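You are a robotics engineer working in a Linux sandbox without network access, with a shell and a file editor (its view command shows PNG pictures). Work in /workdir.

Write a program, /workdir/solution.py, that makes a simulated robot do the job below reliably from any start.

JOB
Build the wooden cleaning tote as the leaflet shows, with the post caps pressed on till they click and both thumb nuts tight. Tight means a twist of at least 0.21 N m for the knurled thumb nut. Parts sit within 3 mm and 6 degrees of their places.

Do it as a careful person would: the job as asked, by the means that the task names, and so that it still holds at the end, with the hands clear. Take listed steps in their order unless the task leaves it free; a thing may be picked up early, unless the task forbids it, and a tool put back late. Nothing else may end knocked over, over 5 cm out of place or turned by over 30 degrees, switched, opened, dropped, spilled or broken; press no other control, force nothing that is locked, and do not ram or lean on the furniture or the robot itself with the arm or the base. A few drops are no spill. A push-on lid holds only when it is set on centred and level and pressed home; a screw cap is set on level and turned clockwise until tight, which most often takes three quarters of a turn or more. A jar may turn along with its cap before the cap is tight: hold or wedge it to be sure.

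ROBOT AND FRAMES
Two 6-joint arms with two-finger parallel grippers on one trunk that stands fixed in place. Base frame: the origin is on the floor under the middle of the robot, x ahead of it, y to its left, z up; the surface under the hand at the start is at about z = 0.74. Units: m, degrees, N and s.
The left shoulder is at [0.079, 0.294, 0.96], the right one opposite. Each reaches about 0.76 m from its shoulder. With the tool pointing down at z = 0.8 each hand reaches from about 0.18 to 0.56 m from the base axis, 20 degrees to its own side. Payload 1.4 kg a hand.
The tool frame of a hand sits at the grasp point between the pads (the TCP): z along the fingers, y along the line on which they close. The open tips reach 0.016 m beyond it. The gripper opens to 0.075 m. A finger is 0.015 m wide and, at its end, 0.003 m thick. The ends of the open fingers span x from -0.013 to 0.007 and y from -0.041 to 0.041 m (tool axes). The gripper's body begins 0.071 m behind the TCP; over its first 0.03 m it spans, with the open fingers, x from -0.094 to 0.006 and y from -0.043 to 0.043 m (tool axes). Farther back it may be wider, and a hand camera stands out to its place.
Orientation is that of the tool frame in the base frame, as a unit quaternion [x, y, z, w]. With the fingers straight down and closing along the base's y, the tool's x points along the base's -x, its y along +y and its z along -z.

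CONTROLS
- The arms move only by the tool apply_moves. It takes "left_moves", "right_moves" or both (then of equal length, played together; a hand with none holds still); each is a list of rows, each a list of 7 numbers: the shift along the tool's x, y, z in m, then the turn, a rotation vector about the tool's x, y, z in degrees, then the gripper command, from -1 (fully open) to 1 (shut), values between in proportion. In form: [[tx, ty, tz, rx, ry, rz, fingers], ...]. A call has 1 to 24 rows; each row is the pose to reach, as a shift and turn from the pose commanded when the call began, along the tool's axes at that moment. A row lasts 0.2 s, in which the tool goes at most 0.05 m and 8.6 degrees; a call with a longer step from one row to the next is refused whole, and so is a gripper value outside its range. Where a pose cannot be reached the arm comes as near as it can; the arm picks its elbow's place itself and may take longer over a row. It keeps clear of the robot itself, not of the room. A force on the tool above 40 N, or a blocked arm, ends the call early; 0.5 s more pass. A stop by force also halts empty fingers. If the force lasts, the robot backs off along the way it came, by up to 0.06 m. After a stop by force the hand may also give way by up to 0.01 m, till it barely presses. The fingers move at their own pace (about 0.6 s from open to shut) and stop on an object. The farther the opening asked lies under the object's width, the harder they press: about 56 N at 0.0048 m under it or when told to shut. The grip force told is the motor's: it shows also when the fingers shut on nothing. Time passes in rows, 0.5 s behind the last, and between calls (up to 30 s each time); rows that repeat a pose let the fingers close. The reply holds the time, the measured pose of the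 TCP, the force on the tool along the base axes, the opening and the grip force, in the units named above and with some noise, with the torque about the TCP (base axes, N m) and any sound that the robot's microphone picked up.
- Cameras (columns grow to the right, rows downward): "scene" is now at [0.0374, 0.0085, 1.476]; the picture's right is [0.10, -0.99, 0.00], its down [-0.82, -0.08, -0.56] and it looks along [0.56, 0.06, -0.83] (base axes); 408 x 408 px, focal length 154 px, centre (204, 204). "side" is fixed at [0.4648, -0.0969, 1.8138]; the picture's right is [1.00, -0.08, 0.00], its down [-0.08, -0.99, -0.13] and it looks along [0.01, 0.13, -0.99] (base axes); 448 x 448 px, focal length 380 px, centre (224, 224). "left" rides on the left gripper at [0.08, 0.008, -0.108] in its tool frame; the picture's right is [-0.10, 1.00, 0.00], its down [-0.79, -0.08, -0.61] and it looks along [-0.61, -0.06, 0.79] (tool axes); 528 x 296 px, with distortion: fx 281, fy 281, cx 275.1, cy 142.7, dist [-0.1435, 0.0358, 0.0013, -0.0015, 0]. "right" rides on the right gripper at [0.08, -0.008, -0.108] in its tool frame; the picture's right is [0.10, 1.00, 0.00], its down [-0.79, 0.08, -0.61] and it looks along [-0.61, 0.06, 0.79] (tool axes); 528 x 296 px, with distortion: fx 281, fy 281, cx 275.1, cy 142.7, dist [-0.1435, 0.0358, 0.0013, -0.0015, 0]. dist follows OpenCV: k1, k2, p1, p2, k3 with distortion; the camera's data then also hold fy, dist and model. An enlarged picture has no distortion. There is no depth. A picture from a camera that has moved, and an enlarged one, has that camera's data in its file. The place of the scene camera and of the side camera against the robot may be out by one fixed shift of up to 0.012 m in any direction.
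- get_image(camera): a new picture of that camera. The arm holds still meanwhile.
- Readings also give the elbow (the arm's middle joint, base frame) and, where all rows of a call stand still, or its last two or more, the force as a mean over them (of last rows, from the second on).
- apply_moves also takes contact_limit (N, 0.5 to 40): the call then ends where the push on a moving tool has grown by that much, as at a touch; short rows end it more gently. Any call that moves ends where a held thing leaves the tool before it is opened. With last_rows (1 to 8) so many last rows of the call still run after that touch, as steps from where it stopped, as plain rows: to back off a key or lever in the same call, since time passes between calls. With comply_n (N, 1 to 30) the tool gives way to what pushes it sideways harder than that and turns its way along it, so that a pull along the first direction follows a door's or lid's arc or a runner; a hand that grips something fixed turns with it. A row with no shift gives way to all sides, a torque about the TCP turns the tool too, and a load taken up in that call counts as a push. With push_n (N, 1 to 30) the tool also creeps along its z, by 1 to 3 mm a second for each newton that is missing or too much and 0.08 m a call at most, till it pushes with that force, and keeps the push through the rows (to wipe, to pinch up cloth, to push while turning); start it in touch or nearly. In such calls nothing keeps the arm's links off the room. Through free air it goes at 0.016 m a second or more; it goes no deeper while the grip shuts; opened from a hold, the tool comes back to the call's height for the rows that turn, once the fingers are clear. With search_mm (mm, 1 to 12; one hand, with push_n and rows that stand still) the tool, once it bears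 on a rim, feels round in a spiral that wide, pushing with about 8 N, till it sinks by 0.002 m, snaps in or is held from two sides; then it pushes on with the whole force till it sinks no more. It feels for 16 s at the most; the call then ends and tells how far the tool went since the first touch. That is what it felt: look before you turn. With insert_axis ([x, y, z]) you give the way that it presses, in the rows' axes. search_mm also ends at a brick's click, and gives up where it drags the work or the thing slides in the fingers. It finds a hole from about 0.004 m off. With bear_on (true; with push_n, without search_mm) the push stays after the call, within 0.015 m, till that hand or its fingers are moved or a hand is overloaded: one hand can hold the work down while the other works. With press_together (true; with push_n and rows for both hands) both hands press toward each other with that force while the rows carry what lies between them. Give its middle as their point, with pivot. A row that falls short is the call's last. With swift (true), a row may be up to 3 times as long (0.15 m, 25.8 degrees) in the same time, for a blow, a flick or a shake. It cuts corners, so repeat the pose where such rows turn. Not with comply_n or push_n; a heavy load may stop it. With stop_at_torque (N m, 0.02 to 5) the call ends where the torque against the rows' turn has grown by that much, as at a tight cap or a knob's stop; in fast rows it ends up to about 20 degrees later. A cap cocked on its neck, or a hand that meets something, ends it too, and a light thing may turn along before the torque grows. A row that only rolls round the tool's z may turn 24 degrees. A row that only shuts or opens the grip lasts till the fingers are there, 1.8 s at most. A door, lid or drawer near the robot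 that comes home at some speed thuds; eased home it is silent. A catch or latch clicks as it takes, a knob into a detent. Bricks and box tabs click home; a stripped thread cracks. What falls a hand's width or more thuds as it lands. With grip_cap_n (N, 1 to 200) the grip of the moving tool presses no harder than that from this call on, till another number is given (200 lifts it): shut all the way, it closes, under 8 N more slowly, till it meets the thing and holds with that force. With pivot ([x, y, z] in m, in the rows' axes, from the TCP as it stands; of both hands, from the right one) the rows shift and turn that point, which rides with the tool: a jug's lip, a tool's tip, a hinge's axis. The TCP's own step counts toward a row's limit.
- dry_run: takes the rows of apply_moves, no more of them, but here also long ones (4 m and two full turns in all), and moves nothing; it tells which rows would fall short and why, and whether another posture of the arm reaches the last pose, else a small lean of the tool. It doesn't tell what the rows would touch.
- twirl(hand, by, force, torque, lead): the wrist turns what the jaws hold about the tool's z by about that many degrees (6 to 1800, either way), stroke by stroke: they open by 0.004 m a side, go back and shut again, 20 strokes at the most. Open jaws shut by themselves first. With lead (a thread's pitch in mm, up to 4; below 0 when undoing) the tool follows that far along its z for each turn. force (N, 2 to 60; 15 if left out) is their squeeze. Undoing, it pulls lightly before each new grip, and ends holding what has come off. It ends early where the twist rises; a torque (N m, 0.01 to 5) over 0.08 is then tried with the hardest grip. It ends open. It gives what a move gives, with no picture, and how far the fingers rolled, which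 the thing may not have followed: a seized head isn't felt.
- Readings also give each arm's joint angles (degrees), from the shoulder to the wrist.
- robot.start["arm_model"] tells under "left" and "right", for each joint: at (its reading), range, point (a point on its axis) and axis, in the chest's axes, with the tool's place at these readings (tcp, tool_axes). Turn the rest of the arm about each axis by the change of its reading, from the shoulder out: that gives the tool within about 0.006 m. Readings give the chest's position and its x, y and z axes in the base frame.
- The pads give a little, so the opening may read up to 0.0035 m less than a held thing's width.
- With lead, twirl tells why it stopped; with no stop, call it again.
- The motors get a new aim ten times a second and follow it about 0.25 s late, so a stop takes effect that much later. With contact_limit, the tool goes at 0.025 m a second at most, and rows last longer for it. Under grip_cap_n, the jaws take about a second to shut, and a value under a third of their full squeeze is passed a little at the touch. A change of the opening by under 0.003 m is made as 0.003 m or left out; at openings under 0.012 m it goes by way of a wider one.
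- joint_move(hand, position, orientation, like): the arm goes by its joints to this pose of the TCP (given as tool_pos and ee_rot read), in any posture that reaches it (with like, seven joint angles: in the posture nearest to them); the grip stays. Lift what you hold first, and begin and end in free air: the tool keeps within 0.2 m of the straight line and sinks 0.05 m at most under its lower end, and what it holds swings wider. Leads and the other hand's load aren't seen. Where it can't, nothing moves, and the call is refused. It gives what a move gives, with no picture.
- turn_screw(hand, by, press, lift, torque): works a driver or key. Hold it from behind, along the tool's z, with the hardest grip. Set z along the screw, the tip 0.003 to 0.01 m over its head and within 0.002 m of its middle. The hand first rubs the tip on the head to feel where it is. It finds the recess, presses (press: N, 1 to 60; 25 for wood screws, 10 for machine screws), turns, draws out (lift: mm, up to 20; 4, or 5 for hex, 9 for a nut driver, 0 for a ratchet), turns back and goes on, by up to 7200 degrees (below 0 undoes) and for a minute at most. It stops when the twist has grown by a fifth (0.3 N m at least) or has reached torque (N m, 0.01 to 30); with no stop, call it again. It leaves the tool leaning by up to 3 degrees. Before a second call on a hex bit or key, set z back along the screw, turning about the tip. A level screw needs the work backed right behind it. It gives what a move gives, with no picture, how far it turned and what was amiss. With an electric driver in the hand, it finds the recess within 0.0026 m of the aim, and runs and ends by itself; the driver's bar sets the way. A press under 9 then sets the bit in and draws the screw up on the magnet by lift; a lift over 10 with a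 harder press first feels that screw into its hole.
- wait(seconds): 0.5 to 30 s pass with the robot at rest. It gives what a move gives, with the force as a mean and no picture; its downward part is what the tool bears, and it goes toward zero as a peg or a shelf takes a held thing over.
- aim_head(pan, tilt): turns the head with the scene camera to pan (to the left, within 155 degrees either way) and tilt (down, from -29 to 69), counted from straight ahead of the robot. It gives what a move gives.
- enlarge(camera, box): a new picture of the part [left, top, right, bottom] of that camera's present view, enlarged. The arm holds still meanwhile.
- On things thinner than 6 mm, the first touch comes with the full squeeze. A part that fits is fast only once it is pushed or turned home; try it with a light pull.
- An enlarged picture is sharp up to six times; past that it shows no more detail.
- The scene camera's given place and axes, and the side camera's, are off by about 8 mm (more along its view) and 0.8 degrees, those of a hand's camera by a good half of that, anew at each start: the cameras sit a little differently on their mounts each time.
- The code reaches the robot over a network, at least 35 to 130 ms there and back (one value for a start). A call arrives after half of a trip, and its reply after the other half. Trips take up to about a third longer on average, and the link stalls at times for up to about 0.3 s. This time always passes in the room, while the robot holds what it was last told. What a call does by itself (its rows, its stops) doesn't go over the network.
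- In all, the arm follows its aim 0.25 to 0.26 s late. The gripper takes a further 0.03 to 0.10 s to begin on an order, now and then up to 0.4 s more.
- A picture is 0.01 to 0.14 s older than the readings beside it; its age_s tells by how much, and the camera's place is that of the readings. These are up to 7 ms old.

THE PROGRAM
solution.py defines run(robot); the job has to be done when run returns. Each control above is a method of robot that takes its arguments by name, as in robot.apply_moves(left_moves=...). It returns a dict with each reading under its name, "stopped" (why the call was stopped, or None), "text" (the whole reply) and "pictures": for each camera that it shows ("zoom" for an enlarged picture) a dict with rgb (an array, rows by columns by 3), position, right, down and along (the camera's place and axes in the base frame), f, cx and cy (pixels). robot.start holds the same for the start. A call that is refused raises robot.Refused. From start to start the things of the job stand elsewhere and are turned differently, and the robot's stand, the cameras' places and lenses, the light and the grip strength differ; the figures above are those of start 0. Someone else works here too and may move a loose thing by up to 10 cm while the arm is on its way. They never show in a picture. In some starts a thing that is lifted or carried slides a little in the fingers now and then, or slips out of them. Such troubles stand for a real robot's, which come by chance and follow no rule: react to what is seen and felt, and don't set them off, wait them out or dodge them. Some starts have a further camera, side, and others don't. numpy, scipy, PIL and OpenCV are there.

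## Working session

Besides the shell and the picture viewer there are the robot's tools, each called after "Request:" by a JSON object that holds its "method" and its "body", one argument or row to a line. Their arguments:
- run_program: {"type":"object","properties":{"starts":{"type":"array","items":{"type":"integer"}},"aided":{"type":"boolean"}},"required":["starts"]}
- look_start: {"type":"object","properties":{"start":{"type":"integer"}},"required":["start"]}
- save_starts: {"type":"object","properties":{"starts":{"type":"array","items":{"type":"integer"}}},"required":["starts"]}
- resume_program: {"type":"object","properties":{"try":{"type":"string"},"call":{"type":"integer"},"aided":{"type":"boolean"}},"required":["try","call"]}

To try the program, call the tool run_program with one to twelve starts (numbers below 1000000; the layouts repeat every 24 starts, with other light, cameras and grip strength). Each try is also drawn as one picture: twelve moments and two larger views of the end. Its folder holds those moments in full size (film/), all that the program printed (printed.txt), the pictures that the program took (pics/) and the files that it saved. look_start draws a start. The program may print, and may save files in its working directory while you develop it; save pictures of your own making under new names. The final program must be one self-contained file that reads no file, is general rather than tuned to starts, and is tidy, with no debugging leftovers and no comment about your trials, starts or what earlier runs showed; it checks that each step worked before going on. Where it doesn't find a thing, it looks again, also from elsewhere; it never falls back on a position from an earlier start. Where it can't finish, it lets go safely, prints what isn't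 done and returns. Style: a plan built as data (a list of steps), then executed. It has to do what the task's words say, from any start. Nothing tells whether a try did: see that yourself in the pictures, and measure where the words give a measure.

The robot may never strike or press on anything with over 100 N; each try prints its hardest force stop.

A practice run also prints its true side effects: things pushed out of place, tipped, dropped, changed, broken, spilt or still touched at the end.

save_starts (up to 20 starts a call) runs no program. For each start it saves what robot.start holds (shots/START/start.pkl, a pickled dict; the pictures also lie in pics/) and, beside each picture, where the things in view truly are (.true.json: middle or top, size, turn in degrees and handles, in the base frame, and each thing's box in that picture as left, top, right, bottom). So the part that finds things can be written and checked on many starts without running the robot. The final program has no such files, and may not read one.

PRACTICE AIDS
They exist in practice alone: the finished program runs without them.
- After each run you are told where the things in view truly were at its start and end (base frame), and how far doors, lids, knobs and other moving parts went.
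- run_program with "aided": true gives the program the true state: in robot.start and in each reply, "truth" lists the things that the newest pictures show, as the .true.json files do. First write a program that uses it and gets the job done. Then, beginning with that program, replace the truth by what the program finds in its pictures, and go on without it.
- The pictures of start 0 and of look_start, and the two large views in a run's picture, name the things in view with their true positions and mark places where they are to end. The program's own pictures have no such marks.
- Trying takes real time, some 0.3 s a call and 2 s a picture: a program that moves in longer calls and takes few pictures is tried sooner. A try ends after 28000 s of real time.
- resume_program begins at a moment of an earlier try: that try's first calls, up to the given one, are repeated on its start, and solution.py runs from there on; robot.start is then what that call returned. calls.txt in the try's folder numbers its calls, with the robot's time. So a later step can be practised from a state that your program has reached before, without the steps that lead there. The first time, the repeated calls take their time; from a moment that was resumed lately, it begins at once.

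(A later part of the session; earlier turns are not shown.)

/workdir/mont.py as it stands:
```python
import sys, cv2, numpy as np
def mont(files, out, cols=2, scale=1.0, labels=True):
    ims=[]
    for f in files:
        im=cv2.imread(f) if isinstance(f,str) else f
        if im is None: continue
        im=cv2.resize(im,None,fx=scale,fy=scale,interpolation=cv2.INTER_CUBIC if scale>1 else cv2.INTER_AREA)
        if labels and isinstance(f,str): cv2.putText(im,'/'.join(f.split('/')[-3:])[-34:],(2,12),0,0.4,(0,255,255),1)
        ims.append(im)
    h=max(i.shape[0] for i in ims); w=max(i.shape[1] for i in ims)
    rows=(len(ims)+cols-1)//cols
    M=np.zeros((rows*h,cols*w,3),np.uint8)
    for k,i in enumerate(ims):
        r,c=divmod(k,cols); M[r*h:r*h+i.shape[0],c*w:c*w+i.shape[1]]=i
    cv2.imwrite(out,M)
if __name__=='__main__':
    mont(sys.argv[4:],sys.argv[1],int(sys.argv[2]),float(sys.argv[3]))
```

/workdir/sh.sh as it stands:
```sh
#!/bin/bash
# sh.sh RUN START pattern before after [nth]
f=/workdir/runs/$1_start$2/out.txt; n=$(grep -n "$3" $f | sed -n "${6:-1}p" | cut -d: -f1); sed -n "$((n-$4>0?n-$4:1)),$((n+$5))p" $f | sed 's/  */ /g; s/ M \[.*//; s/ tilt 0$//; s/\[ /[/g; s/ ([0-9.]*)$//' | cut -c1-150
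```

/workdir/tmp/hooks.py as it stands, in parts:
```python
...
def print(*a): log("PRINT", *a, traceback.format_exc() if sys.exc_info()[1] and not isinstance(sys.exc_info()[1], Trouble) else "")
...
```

View /workdir/tmp/m.png

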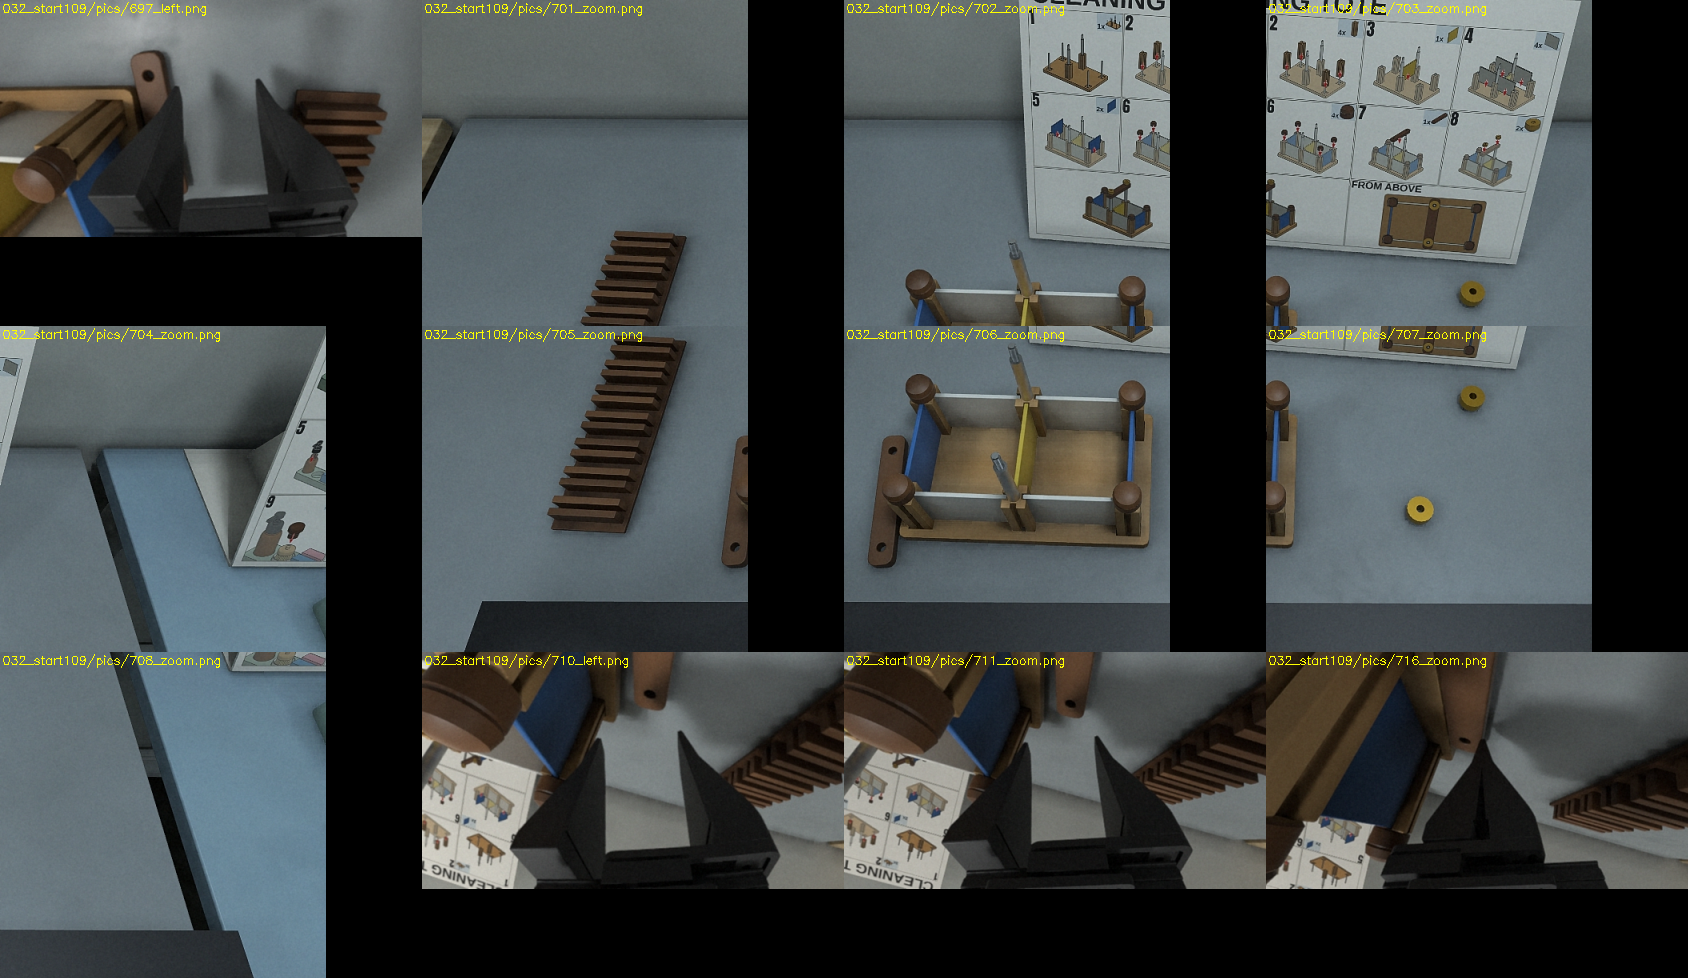

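```bash
cd /workdir && ./sh.sh 032 87 "STEP lay out" 0 110 | grep -v "see#.*\(leaflet\|panel\| rack\)" 
```

```text
[326 525] STEP lay out the parts that the tote would hem in real 793 cpu 83
[326 525] hemmed_in [('nut', array([196., -30.]))]
[326 525] ferry nut [195.8 -30.4] 13.3 left [310. -210.]
[326 525] route room 15 mid 40 40 via [-6 22 95 63 0 -33 -45 9 102 69 0 -16]
[328 546] swing r p[79. -515. 979.] q[-84. -2. 107. 77. 1. 0.]
[328 546] route room 40 mid 37 7 via [41 3 105 79 21 19 -44 -6 75 71 12 65]
[331 559] swing l p[203. -32. 817.] q[-61. 45. 81. 76. 25. 98.]
[332 559] see#162 nut True s0.86 e160 su3 tier0/1 yellow d [0.2 0.8 1.9 -0.1 -0. -0.1] 
[332 559] see#163 base True s0.78 e480 su10 tier0/1 None d [1.4 -0.5 -1.6 0.4 -0.3 0.1] 
[333 559] OVER nut up 1 False ['s0.81 e307', 's0.61 e260']
[333 559] see#164 nut True s0.79 e292 su3 tier0/1 yellow d [-0.1 -0.6 0.4 -0. 0.1 0. ] 
[334 560] settle True [1. -0.9 3.2]
[335 562] REPLY apply_moves None ["left hand out of reach, approached as far as the arm can: row 8 (row 8: the arm would meet the robot's body; short 
[335 562] PRINT lay out the parts that the tote would hem in: the arm is at the end of its reach 
[336 565] route room 10 mid 40 40 via [-39 -13 76 79 19 90 69 -31 86 79 11 6]
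[339 577] swing l p[80. 513. 977.] q[85. -1. 107. 80. -0. 5.]
[347 577] see#165 base True s0.76 e3040 su6 tier0/1 wood d [-0.2 0.6 -0.1 -0. 0.1 0.1] 
[347 577] see#168 bar True s0.87 e328 su18 tier0/1 brown d [0.1 0.4 -0.5 -0.1 0. -0.2] 
[347 577] see#169 nut True s0.89 e119 su1 tier0/1 yellow d [-0. -0. -0.1 0. -0. -0. ] 
[347 577] see#170 nut True s0.62 e69 su0 tier1/3 yellow d [-0.8 -0.3 0. 0. -0. -0. ] 
[347 577] see#171 cap True s0.88 e130 su3 tier0/1 brown d [2.2 0.6 0. 0.1 -0.1 -0. ] 
[347 577] see#172 cap True s0.87 e132 su1 tier0/1 brown d [-0. -0. -0. 0. -0. -0.] 
[347 577] see#173 cap True s0.86 e117 su1 tier0/1 brown d [-0.1 -0. -0.1 -0. -0. -0. ] 
[347 577] see#174 cap True s0.83 e139 su1 tier0/1 brown d [-0. -0. -0. -0. -0. -0.] 
[347 577] survey missing []
[347 577] recover missing []
[347 577] hemmed_in [('nut', array([196., -31.]))]
[347 577] ferry nut [196.2 -31. ] 12.6 left [510. 115.]
[347 577] route room 40 mid 32 2 via [61 21 75 61 5 19 -44 -18 105 79 16 25]
[349 604] swing l p[201. -29. 813.] q[-60. 34. 100. 46. 19. 31.]
[350 604] see#182 nut True s0.82 e144 su2 tier0/1 yellow d [-0.6 1. 1.7 0.2 0.1 -0. ] 
[350 604] see#183 base True s0.77 e753 su4 tier0/1 wood d [-0.4 -0.4 0. 0. 0.1 -0.3] 
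[351 604] OVER nut up 1 False ['s0.76 e282', 's0.47 e146']
[351 604] see#184 nut True s0.74 e273 su1 tier0/1 yellow d [0.1 0. 0.1 0. 0. -0. ] 
[353 607] REPLY apply_moves None ["left hand out of reach, approached as far as the arm can: row 1 (row 1: the arm would meet the robot's body; short 
[354 608] REPLY apply_moves None ["left hand out of reach, approached as far as the arm can: row 1 (row 1: the arm would meet the robot's body; short 
[355 608] REPLY apply_moves None ["left hand out of reach, approached as far as the arm can: row 1 (row 1: the arm would meet the robot's body; short 
[356 609] REPLY apply_moves None ["left hand out of reach, approached as far as the arm can: row 1 (row 1: the arm would meet the robot's body; short 
[357 610] REPLY apply_moves None ["left hand out of reach, approached as far as the arm can: row 1 (row 1: the arm would meet the robot's body; short 
[357 610] settle False [2.8 0.3 4.6]
[358 611] REPLY apply_moves None ["left hand out of reach, approached as far as the arm can: row 4 (row 4: the arm would meet the robot's body; short 
[358 611] PRINT lay out the parts that the tote would hem in: the arm is at the end of its reach 
[359 615] route room 40 mid 40 40 via [-19 5 77 77 13 19 25 -7 124 78 7 14]
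[361 623] swing l p[77. 510. 978.] q[85. -1. 107. 81. -1. 5.]
[369 623] see#185 base True s0.76 e3038 su1 tier0/1 wood d [-0. 0.1 0.1 -0. 0. 0. ] 
[369 623] see#188 bar True s0.89 e338 su3 tier0/1 brown d [-0. 0.1 -0.2 -0.1 -0. 0. ] 
[369 623] see#189 nut True s0.87 e116 su0 tier0/1 yellow d [-0. -0. -0.1 0. -0. -0. ] 
[369 623] see#190 nut True s0.63 e70 su0 tier0/3 yellow d [0. -0. 0. 0. -0. 0.] 
[369 623] see#191 cap True s0.88 e129 su0 tier0/1 brown d [0. 0. -0. 0. -0. -0.] 
[369 623] see#192 cap True s0.87 e134 su0 tier0/1 brown d [-0. -0. -0. 0. -0. -0.] 
[369 623] see#193 cap True s0.86 e117 su1 tier0/1 brown d [-0. -0. -0. -0. -0. -0.] 
[369 623] see#194 cap True s0.84 e141 su0 tier0/1 brown d [-0. -0. -0. -0. -0. -0.] 
[369 623] survey missing []
[369 623] recover missing []
[369 623] hemmed_in [('nut', array([196., -31.]))]
[369 623] ferry nut [196.2 -30.9] 14.1 left [510. 115.]
[369 623] route room 40 mid 40 2 via [17 -6 101 79 4 -4 -53 6 90 29 17 14]
[371 648] swing l p[202. -24. 808.] q[-60. 34. 101. 46. 18. 32.]
[372 648] see#202 nut True s0.79 e136 su1 tier0/1 yellow d [-0.9 0.7 1.4 0.1 0.1 -0.1] 
[372 648] see#203 base True s0.74 e678 su3 tier0/1 wood d [-0.1 -0.2 0.1 0. 0.1 -0.2] 
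[373 648] OVER nut up 1 False ['s0.78 e301', 's0.49 e169']
[373 648] see#204 nut True s0.77 e295 su1 tier0/1 yellow d [0. -0.2 0. 0.1 -0. 0. ] 
[379 654] settle False [3.3 1.9 -0.2]
[380 655] REPLY apply_moves None ["left hand out of reach, approached as far as the arm can: row 3 (row 3: the arm would meet the robot's body; short 
[380 655] PRINT lay out the parts that the tote would hem in: the arm is at the end of its reach 
[381 659] route room 40 mid 40 40 via [-10 -3 89 79 19 14 55 20 104 79 15 8]
[383 666] swing l p[79. 512. 977.] q[84. -1. 106. 81. -1. 5.]
[391 666] see#205 base True s0.76 e3032 su1 tier0/1 wood d [-0. 0.1 0.1 -0. 0. 0. ] 
[391 666] see#208 bar True s0.90 e344 su2 tier0/1 brown d [-0. 0. -0.1 -0.1 -0. 0. ] 
[391 666] see#209 nut True s0.90 e120 su0 tier0/1 yellow d [-0. -0. -0.1 0. -0. -0. ] 
[391 666] see#210 nut True s0.63 e69 su0 tier0/3 yellow d [0. -0. 0. 0. -0. 0.] 
[391 666] see#211 cap True s0.88 e130 su0 tier0/1 brown d [0. 0. -0. 0. -0. -0.] 
[391 666] see#212 cap True s0.87 e133 su0 tier0/1 brown d [-0. -0. -0. 0. -0. -0.] 
[391 666] see#213 cap True s0.86 e117 su1 tier0/1 brown d [-0. -0. -0. -0. -0. -0.] 
[391 666] see#214 cap True s0.83 e140 su0 tier0/1 brown d [-0. -0. -0. -0. -0. 0.] 
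[391 666] survey missing []
[391 666] recover missing []
[391 666] hemmed_in [('nut', array([196., -31.]))]
[391 666] ferry nut [196.2 -30.9] 14.7 left [290. -185.]
[391 666] route room 40 mid 40 7 via [62 -17 101 62 -4 74 -29 -19 74 79 29 75]
[394 696] swing l p[202. -28. 810.] q[-61. 46. 82. 76. 26. 98.]
[395 696] see#222 nut True s0.84 e145 su2 tier0/1 yellow d [0.8 0.7 1. 0.1 -0.1 0. ] 
[395 696] see#223 base True s0.81 e498 su24 tier0/1 wood d [0.1 -1.3 1.1 -0. -0.2 -0.1] 
[396 696] OVER nut up 1 False ['s0.82 e281', 's0.59 e216']
```

```bash
cd /workdir && ./sh.sh 032 77 "STEP put in the white side panel 4" 0 110
```

```text
[438 703] STEP put in the white side panel 4 real 1059 cpu 110
[438 703] carry 0.5 left
[438 703] carry 0.5 left
[438 703] route room 40 mid 37 23 via [-9 8 103 59 -4 -37 7 7 116 53 -2 -51]
[439 708] swing l p[291. 357. 854.] q[23. 6. 129. 49. 1. -62.]
[440 708] see#172 rack True s0.62 e1418 su1 tier0/3 None d [1.2 -0.1 -0.6 -0.1 -0. -0.2] 
[440 708] see base None
[441 708] see#174 panel True s0.60 e238 su1 tier1/2 white d [-0.4 -0.1 -0.2 0.9 0.4 -0.3] 
[442 710] settle True [0.2 -0.2 1.4]
[444 713] settle True [0. -0.1 0.2]
[445 714] grip 3.7
[446 714] see#175 rack True s0.57 e1088 su1 tier0/1 None d [1.1 -0.3 -0.6 -0.1 -0. -0.3] 
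[446 714] see#176 panel True s0.69 e170 su15 tier1/2 white d [-0.1 0.1 -8.4 -1.3 -5.1 -0.2] 
[448 717] see#177 rack True s0.62 e1245 su0 tier0/1 None d [0.3 -0.4 -0.2 -0.1 -0. -0. ] 
[450 720] see#178 panel True s0.71 e229 su3 tier0/2 white d [-0.5 0.3 0.9 -0. 0. 0.1] 
[450 720] route room 36 mid 31 15 via [22 3 115 74 2 -62 -4 8 104 73 2 -75]
[451 723] .10 [-14.4 -0.4 106.6 -14.4 0.1 107.6] lag [-0.5 -1. -3.2] F [-2.3 0.2 -0.5]
[451 723] swing l p[355. 195. 936.] q[-9. 12. 103. 70. 7. -81.]
[452 723] see#179 base True s0.65 e575 su2 tier0/3 wood d [3. -1.5 0.3 -0.2 -0.2 -0.3] 
[453 723] see#180 panel True s0.58 e140 su2 tier0/2 white d [-0. 0.2 1.1 0. -0.3 -0. ] 
[453 723] see#181 base True s0.61 e673 su1 tier0/3 wood d [0.1 -0. 0. 0.1 -0. -0.1] 
[454 726] .3 [-13. 2.4 96.8 -13. 2.5 96.8] lag [-1.5 1.1 -1.7] F [4.8 -1.8 1.8]
[455 727] .1 [-12.8 -1. 93.3 -12.8 -0.7 93. ] lag [-0. 1.2 0.6] F [0.4 -0.8 -1.2]
[456 728] .1 [-12.7 -1.2 93.7 -12.7 -1.2 93.5] lag [0.7 1.7 1.5] F [-2.2 -0.3 0.1]
[457 728] .1 [-12.1 0.4 94.6 -12.1 0.5 94.2] lag [0.3 3. 1.7] F [-3.1 1.1 -2.3]
[458 729] .1 [-13.3 0.1 94.7 -13.3 -0. 94.4] lag [0. 2.8 1.9] F [-1.2 0.4 -1.1]
[458 729] settle False [-0.1 -0.4 -0.3 -0.1 -0.4 -0.6]
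[459 730] .3 [-1.4 0. 93.3 -1.4 -0. 93.4] lag [-0.4 -1.5 -0.3] F [2.1 0. -0.3]
[460 731] .1 [-1.1 -0.1 93.3 -1.1 -0.1 93.4] lag [-0.6 -2.1 -0.6] F [0.8 1. 0.2]
[460 731] settle True [0.2 1.1 0.3 0.2 1.1 0.4]
[461 733] .3 [-0.2 1.8 86.3 -0.2 1.6 86.6] lag [-1.2 0.4 -3.4] F [0.3 1.3 0.9]
[462 733] .1 [-0.7 0.5 83. -0.7 0.3 83.3] lag [-1.2 -0.2 -2.6] F [0.9 0.4 2.4]
[462 733] settle True [0.6 0.6 -0. 0.5 0.6 0.3]
[463 733] see#182 panel True s0.59 e44 su0 tier0/2 white d [-0.1 0.1 0.4 -0. -0. 0. ] 
[463 733] see#183 base True s0.56 e817 su0 tier0/3 wood d [0.2 0.2 -0.2 0. 0.1 0.1] 
[464 735] .1 [-0.2 -0. 80.8 -0.2 -0.1 80.8] lag [-1.2 -0.2 -3.2] F [-2.9 1.6 0.6]
[465 736] .1 [-0.6 0.2 78.8 -0.6 -0.1 79.1] lag [-1.4 -0.5 -2.7] F [0.3 1.2 2. ]
[466 737] .1 [-1. 0.3 78.5 -1. 0.3 78.5] lag [-1.7 -1.3 -2.2] F [5.2 -1.3 1.9]
[467 738] .1 [-0.4 -0.1 77.5 -0.4 -0.2 77.6] lag [-1.4 -1.5 -0.8] F [-0.2 0.4 0.1]
[468 739] .1 [-0.3 -0.4 77.7 -0.3 -0.4 77.8] lag [-1. -1.7 0.2] F [-1.2 1.2 -1.1]
[468 739] settle True [-0.3 0.3 -1.3 -0.3 0.3 -1.2]
[469 740] .4 [-0.3 -0.1 72.8 -0.3 -0.1 72.9] lag [-1.1 -2. -3. ] F [0.2 1.9 0.5]
[470 742] .4 [-0.3 -0.2 67.4 -0.3 -0. 67.5] lag [-1.4 -2. -2.6] F [-0.4 1.2 0.2]
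[470 742] lower panel True 67.5
[471 743] .4 [-1.2 0.5 52.7 -1.2 0.5 53.2] lag [-2.5 -2.5 -2.3] F [1.3 0.8 0.4]
[472 744] .4 [-0.8 0.1 39.4 -0.8 0.4 39.7] lag [-2.2 -2.3 -3.5] F [2.3 1.9 2. ]
[473 746] .4 [-0.8 0.6 37.4 -0.8 0.8 37.8] lag [-2.6 -2.3 -14.9] F [0.3 0.9 9.2]
[474 750] .16 [-0.8 0.3 36.7 -0.8 0.7 37.5] lag [-2.3 -2.1 -7.3] F [-0.3 1.8 3.4]
[475 754] .16 [-1.4 0.4 35.1 -1.4 0.4 35.9] lag [-2.4 -2.7 -6.2] F [-4.4 -0.6 3.3]
[475 754] lower panel False 35.5
[476 755] .2 [-0.6 -0.8 35.4 -0.6 -0.5 36.1] lag [-1.3 -2.1 -1.1] F [-1.9 0.1 -2.3]
[477 756] grip 19.5
[478 758] route room 34 mid 40 40 via [-16 -14 121 44 -5 -70 -36 -13 109 59 -9 -51]
[479 762] swing l p[216. 147. 945.] q[-44. -14. 124. 64. -10. -56.]
[480 762] see#184 base True s0.55 e1200 su1 tier0/1 brown d [0.9 0.1 0.4 -0.1 -0.3 0. ] 
[480 762] see#185 panel False s0.04 e-25 su0 tier0/2 white d [-0. 0. -2.3 -0. -0. -0. ] 
[480 762] route room 40 mid 40 40 via [-36 -11 123 58 -7 -35 -28 -8 122 54 -2 -13]
[481 765] swing l p[306. 215. 930.] q[-19. -5. 120. 53. 5. 13.]
[482 765] see#186 base True s0.60 e1354 su1 tier0/1 white d [-2.2 0.3 -0.3 0. 0.1 0.4] 
[482 765] see#187 panel False s0.20 e-35 su6 tier0/2 white d [1.1 0.2 2.3 0.2 0.7 -2.3] 
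[482 765] route room 40 mid 28 36 via [-19 3 114 54 -12 -32 -39 7 123 66 -21 -62]
[483 770] swing l p[271. 107. 868.] q[-51. 11. 120. 56. -27. -95.]
[484 770] see#188 base True s0.54 e788 su1 tier0/1 wood d [1.5 -0.8 -0.7 -0.2 -0.1 -0.2] 
[484 770] see#189 panel True s0.88 e117 su10 tier1/2 white d [0. -0.5 44.2 4. 3.8 0.8] 
[484 770] PRINT put in the white side panel 4: the panel is not in its seat 
[485 774] route room 40 mid 40 40 via [-6 2 103 77 -20 -65 40 0 106 76 -10 -33]
[486 779] swing l p[79. 512. 979.] q[86. -3. 108. 77. 3. 3.]
[494 779] see#190 base True s0.79 e3220 su5 tier0/1 wood d [-1.1 -0.8 0.5 -0.1 0.2 0.1] 
[494 779] see#191 leaflet True s0.87 e485 su1 tier0/1 None d [-0.2 0. 0.1 -0. 0.1 -0. ] 
[494 779] see#192 rack True s0.81 e2225 su1 tier0/1 None d [0. -0. -0.1 0. 0. 0. ] 
[494 779] see#193 bar True s0.90 e394 su0 tier0/1 brown d [0. -0. -0.1 -0. 0. 0. ] 
[494 779] see#194 nut True s0.87 e123 su0 tier0/1 yellow d [0. 0. 0. 0. -0. -0.] 
[494 779] see#195 nut True s0.86 e118 su0 tier0/1 yellow d [-0. 0. -0. -0. -0. -0.] 
[494 779] see#196 cap True s0.90 e139 su0 tier0/1 brown d [0. -0. -0. -0. -0. 0.] 
[494 779] see#197 cap True s0.88 e132 su0 tier0/1 brown d [0. 0. -0. 0. -0. 0.] 
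[494 779] see#198 cap True s0.89 e125 su0 tier0/1 brown d [0. -0. -0. -0. -0. 0.] 
[494 779] see#199 cap True s0.89 e120 su0 tier0/1 brown d [0. -0. -0. -0. -0. 0.] 
[494 779] see#200 panel True s0.94 e320 su5 tier0/1 white d [2.2 0.1 -0.7 -2.8 0.9 -1.3] 
[494 779] see#201 panel True s0.93 e312 su1 tier0/1 blue d [-0.1 0. -0.1 0. 0. 0. ] 
[494 779] see#202 panel True s0.89 e276 su1 tier0/1 blue d [-0.1 0. -0.2 0. 0. -0. ] 
[494 779] survey missing []
[494 779] recover missing []
[494 779] best_haul base 4.2 left [389.9 121. ] -> [395. 120.] turn 0 blockers ['panel']
[494 779] carry inf None
[494 779] carry inf None
[494 779] best_haul base 4.2 left [389.9 121. ] -> [395. 120.] turn 0 blockers ['panel']
[494 779] carry inf None
[494 779] carry inf None
[494 779] PRINT put in the white side panel 4: no panel can be brought to its place 
[502 779] see#203 base True s0.79 e3267 su1 tier0/1 wood d [0. -0.1 0.3 -0. 0. 0. ] 
[502 779] see#204 leaflet True s0.88 e489 su1 tier0/1 None d [-0.2 0. 0.1 -0. 0.1 -0. ] 
[502 779] see#205 rack True s0.81 e2214 su1 tier0/1 None d [0. -0. -0.1 0. 0. 0. ] 
[502 779] see#206 bar True s0.91 e394 su0 tier0/1 brown d [0. -0. -0. 0. 0. 0.] 
[502 779] see#207 nut True s0.88 e125 su0 tier0/1 yellow d [0. 0. 0. -0. -0. -0.] 
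[502 779] see#208 nut True s0.86 e117 su0 tier0/1 yellow d [-0. 0. -0. -0. -0. -0.] 
[502 779] see#209 cap True s0.89 e139 su0 tier0/1 brown d [0. -0. -0. -0. -0. 0.] 
[502 779] see#210 cap True s0.88 e132 su0 tier0/1 brown d [0. 0. -0. 0. -0. 0.] 
[502 779] see#211 cap True s0.89 e124 su0 tier0/1 brown d [0. -0. -0. -0. -0. 0.] 
[502 779] see#212 cap True s0.89 e120 su0 tier0/1 brown d [0. -0. -0. -0. -0. 0.] 
[502 779] see#213 panel True s0.95 e312 su0 tier0/1 white d [0.5 -0.3 -0.8 0. -0.1 0.1] 
[502 779] see#214 panel True s0.94 e314 su0 tier0/1 blue d [-0.1 0. -0.1 0. 0. 0. ] 
[502 779] see#215 panel True s0.90 e278 su0 tier0/1 blue d [-0.1 0.1 -0.1 0. 0. 0. ] 
[502 779] survey missing []
[502 779] recover missing []
[502 779] best_haul base 4.2 left [389.8 121. ] -> [395. 120.] turn 0 blockers ['panel']
[502 779] carry inf None
[502 779] carry inf None
[502 779] best_haul base 4.2 left [389.8 121. ] -> [395. 120.] turn 0 blockers ['panel']
[502 779] carry inf None
[502 779] carry inf None
[502 779] PRINT put in the white side panel 4: no panel can be brought to its place 
```

```bash
cd /workdir && d=runs/032_start77; python3 mont.py tmp/m.png 3 1.0 $d/o0176.jpg $d/o0180.jpg $d/o0182.jpg $d/o0183.jpg $d/o0185.jpg $d/o0187.jpg $d/o0189.jpg $d/o0188.jpg $d/o0179.jpg; ls $d/film; python3 -c "
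import cv2
a=cv2.imread('$d/o0200.jpg'); print(a.shape); h,w=a.shape[:2]
cv2.imwrite('tmp/m2.png', cv2.resize(a[int(h*.3):int(h*.85), int(w*.2):int(w*.6)],None,fx=2.5,fy=2.5,interpolation=cv2.INTER_CUBIC))"
```

```text
00_0s.png
01_64s.png
02_103s.png
03_133s.png
04_170s.png
05_212s.png
06_299s.png
07_372s.png
08_475s.png
09_589s.png
10_806s.png
11_914s.png
(685, 1445, 3)
```

View /workdir/tmp/m.png

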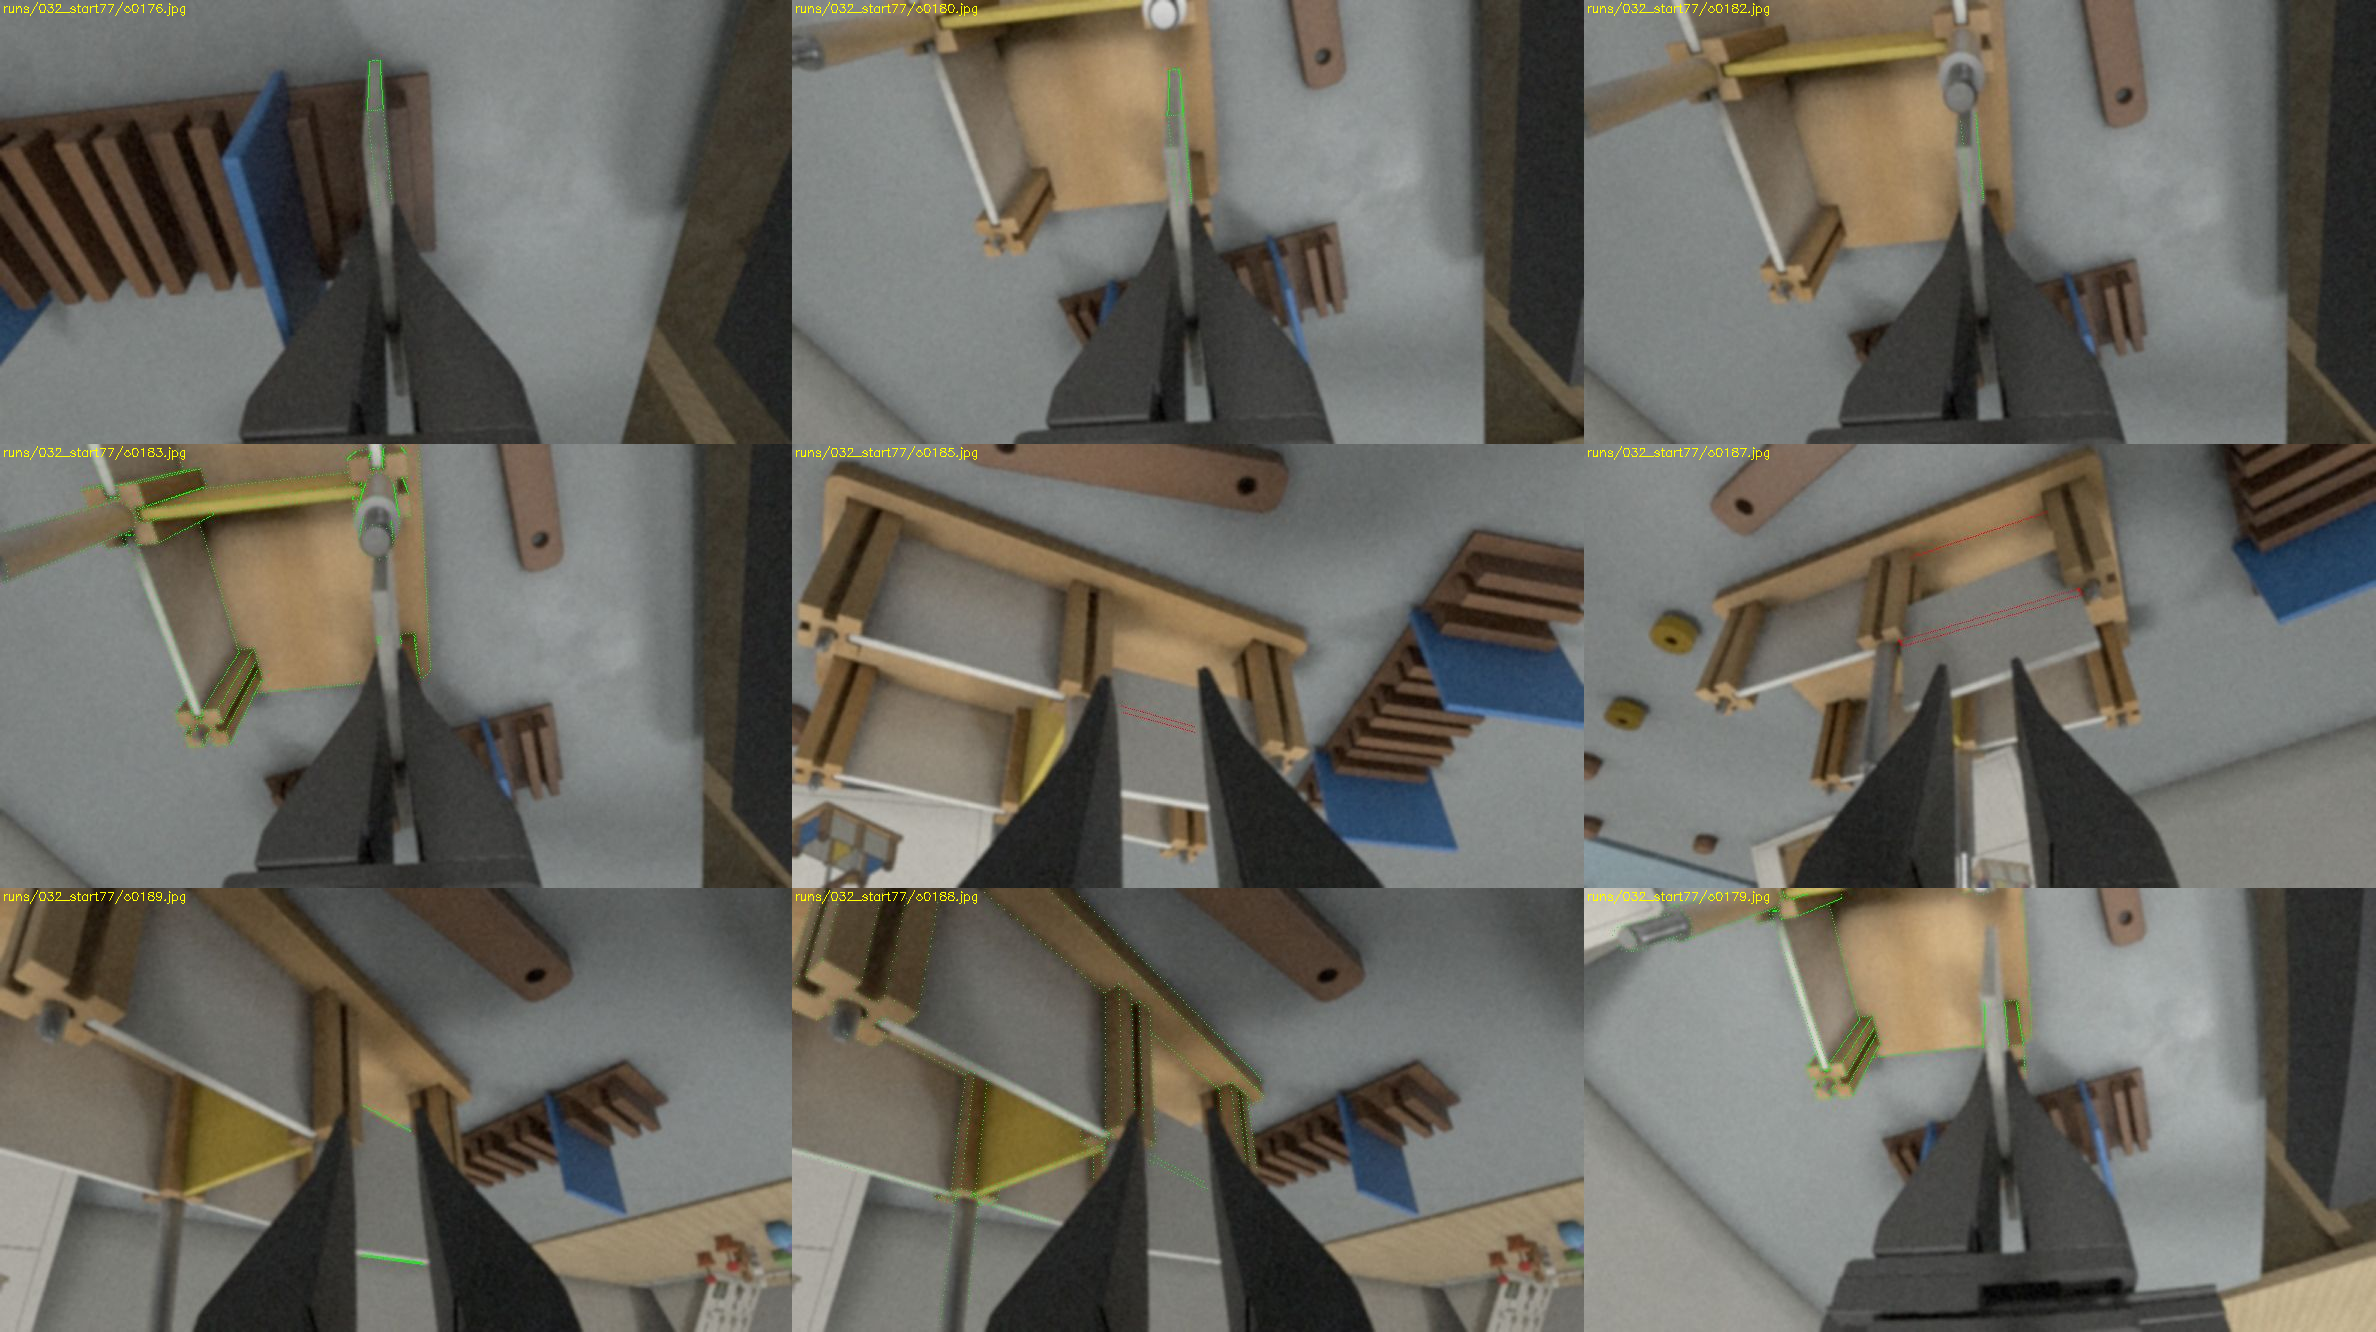

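View /workdir/tmp/m2.png

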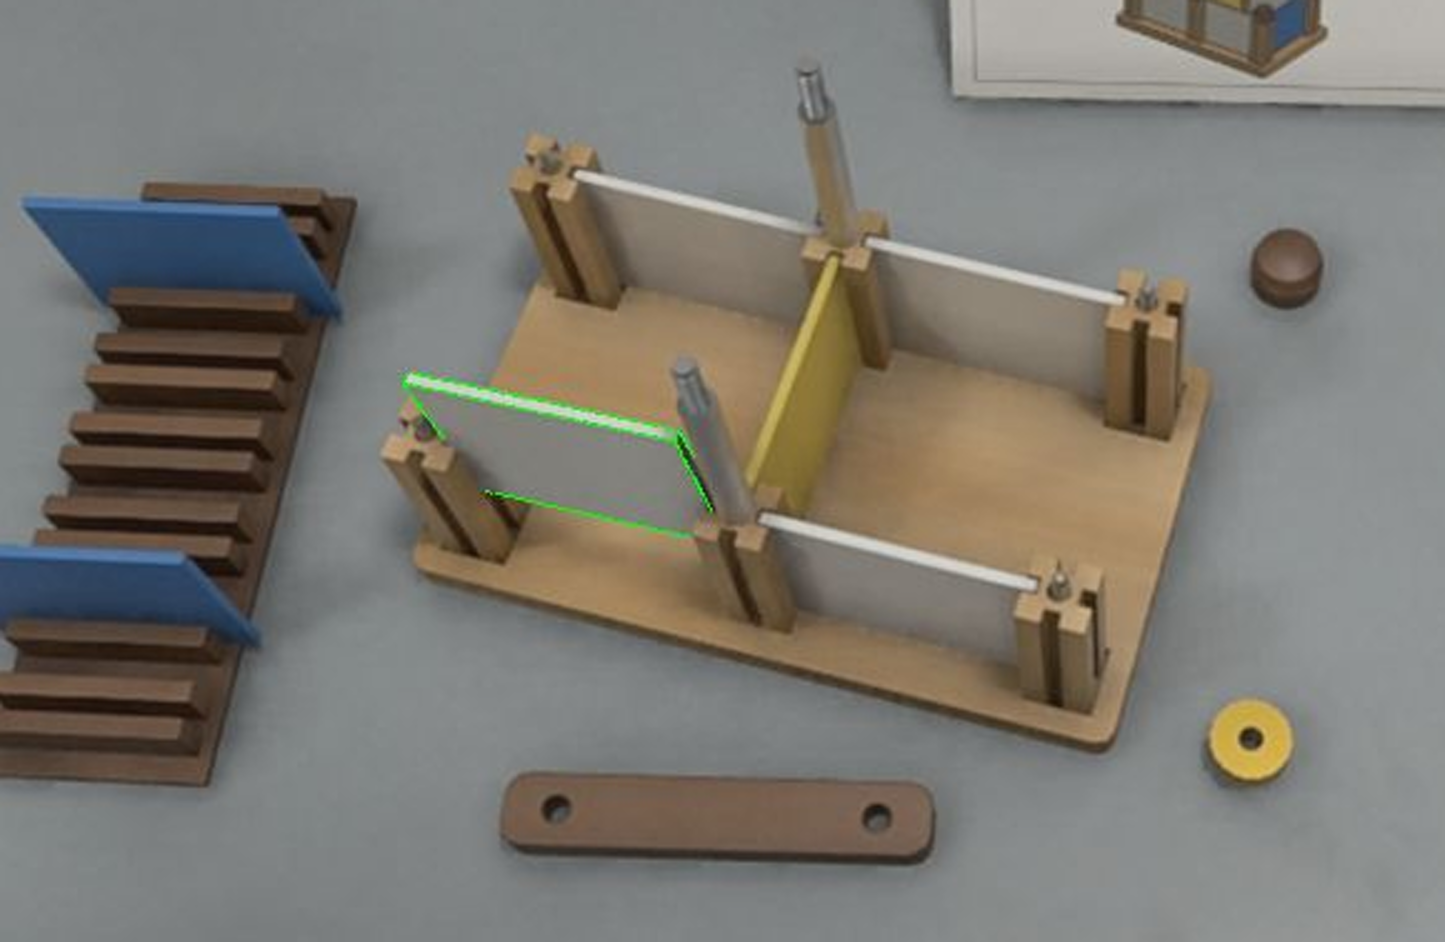

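```bash
cd /workdir && grep -h "best_haul\|ferry\|hemmed\|hindrance\|PRINT\|REPLY.*stopped\|STEP" runs/032_start87/out.txt | cut -c1-210 | head -70; d=runs/032_start87; python3 mont.py tmp/m.png 2 0.8 $d/o0170.jpg $d/o0162.jpg $d/o0182.jpg $d/film/11*.png; grep -h "REPLY" $d/out.txt | head -2
```

```text
[   0    0] STEP survey the table real 0 cpu 1
[  11   11] STEP calibrate the arms real 183 cpu 36
[  46   98] STEP look for hidden parts real 264 cpu 39
[  54  111] STEP draw the rack within reach real 281 cpu 41
[  54  111] STEP set the base within reach real 282 cpu 41
[  54  111]  best_haul base 13.9 left [488.3  55.3] -> [350.   0.] turn 60 blockers ['bar', 'post', 'cap'] (0.4)
[  54  111]  ferry bar [276.9  43.6] 0.7 left [510. 315.] (0.7)
[  59  131] PRINT set the base within reach: something has been moved 
[  75  157]  best_haul base 14.2 left [488.5  57. ] -> [350.   0.] turn 60 blockers ['bar', 'post', 'cap'] (0.2)
[  75  157]  ferry bar [276.7  45. ] 0.9 right [ 390. -360.] (0.7)
[  98  202]  ferry post [ 376.2 -124.7] 0.4 right [ 290. -185.] (0.4)
[ 118  230]  ferry cap [283.3 -68.8] 0.6 right [ 490. -185.] (1.9)
[ 171  302] STEP put in the corner post 1 real 506 cpu 64
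[ 203  345] STEP put in the corner post 2 real 557 cpu 68
[ 203  345]  ferry post [473.4 -97.9] 2.0 right [ 310. -185.] (0.4)
[ 203  345]  ferry post [ 302.  -275.8] 1.6 right [ 310. -210.] (0.3)
[ 203  345]  ferry post [ 467.7 -322.6] 2.0 right [ 310. -185.] (0.3)
[ 258  433] STEP put in the corner post 3 real 667 cpu 75
[ 297  485] STEP put in the corner post 4 real 742 cpu 79
[ 326  525] STEP lay out the parts that the tote would hem in real 793 cpu 83
[ 326  525]  hemmed_in [('nut', array([196., -30.]))] (8.5)
[ 326  525]  ferry nut [195.8 -30.4] 13.3 left [ 310. -210.] (3.0)
[ 335  562] PRINT lay out the parts that the tote would hem in: the arm is at the end of its reach 
[ 347  577]  hemmed_in [('nut', array([196., -31.]))] (8.3)
[ 347  577]  ferry nut [196.2 -31. ] 12.6 left [510. 115.] (2.3)
[ 358  611] PRINT lay out the parts that the tote would hem in: the arm is at the end of its reach 
[ 369  623]  hemmed_in [('nut', array([196., -31.]))] (7.6)
[ 369  623]  ferry nut [196.2 -30.9] 14.1 left [510. 115.] (2.3)
[ 380  655] PRINT lay out the parts that the tote would hem in: the arm is at the end of its reach 
[ 391  666]  hemmed_in [('nut', array([196., -31.]))] (8.1)
[ 391  666]  ferry nut [196.2 -30.9] 14.7 left [ 290. -185.] (3.0)
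[ 397  699] PRINT lay out the parts that the tote would hem in: the arm is at the end of its reach 
[ 408  712]  hemmed_in [('nut', array([196., -31.]))] (8.5)
[ 408  712]  ferry nut [196.3 -30.9] 15.6 left [510. 115.] (2.5)
[ 419  745] PRINT lay out the parts that the tote would hem in: the arm is at the end of its reach 
[ 430  757]  hemmed_in [('nut', array([196., -31.]))] (8.7)
[ 430  757]  ferry nut [196.3 -30.9] 16.2 left [ 310. -210.] (3.1)
[ 437  791] PRINT lay out the parts that the tote would hem in: the arm is at the end of its reach 
[ 448  805]  hemmed_in [('nut', array([196., -31.]))] (8.4)
[ 448  805]  ferry nut [196.4 -30.9] 16.2 left [510. 165.] (2.3)
[ 450  830] REPLY apply_moves stopped in row 12 (left hand): the force on the tool passed its limit at 40 N (the readings are from after the stop); the commanded pose is now the measured one ['stopped in row 12
[ 450  830] PRINT lay out the parts that the tote would hem in: the arm was stopped in row 12 (left hand): the force on the tool passed its limit at 40 N (the readings are from after the stop); the commanded po
[ 461  840]  hemmed_in [('nut', array([196., -31.]))] (7.4)
[ 461  840]  ferry nut [196.3 -30.8] 17.7 left [510. 165.] (1.9)
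[ 476  891] PRINT lay out the parts that the tote would hem in: the nut is not in the fingers 
[ 512  962]  hemmed_in [('nut', array([199., -28.]))] (8.3)
[ 512  962]  ferry nut [198.7 -28. ] 15.5 left [490. -85.] (3.2)
[ 526 1002] PRINT lay out the parts that the tote would hem in: the arm is at the end of its reach 
[ 537 1014]  hemmed_in [('nut', array([197., -31.]))] (8.6)
[ 537 1014]  ferry nut [196.6 -31. ] inf None None (2.3)
[ 537 1014]  hindrance nut by base (5.0)
[ 537 1014] PRINT lay out the parts that the tote would hem in: there is no way to move the base 
[ 545 1014]  hemmed_in [('nut', array([197., -31.]))] (8.6)
[ 545 1014]  ferry nut [196.6 -31. ] 9.9 left [ 290. -185.] (2.6)
[ 552 1071] PRINT lay out the parts that the tote would hem in: the arm is at the end of its reach 
[ 563 1084]  hemmed_in [('nut', array([197., -31.]))] (8.3)
[ 563 1084]  ferry nut [196.6 -30.9] 11.4 left [ 290. -185.] (2.8)
[ 570 1117] PRINT lay out the parts that the tote would hem in: the arm is at the end of its reach 
[ 570 1117] STEP lift the hands real 1544 cpu 293
[ 571 1120] STEP put away the held part real 1547 cpu 293
[ 571 1120] STEP set down the held part real 1547 cpu 293
[ 571 1120] STEP open the hands real 1547 cpu 293
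[ 571 1120] STEP take the hands clear real 1547 cpu 293
[ 573 1130] PRINT Not done: lay out the parts that the tote would hem in; put in the yellow divider; put in the white side panel 1; put in the white side panel 2; put in the white side panel 3; put in the white
[ 335  562] REPLY apply_moves None ["left hand out of reach, approached as far as the arm can: row 8 (row 8: the arm would meet the robot's body; short by 0.004 m and 0.0 degrees)"]
[ 353  607] REPLY apply_moves None ["left hand out of reach, approached as far as the arm can: row 1 (row 1: the arm would meet the robot's body; short by 0.003 m and 0.0 degrees)"]
```

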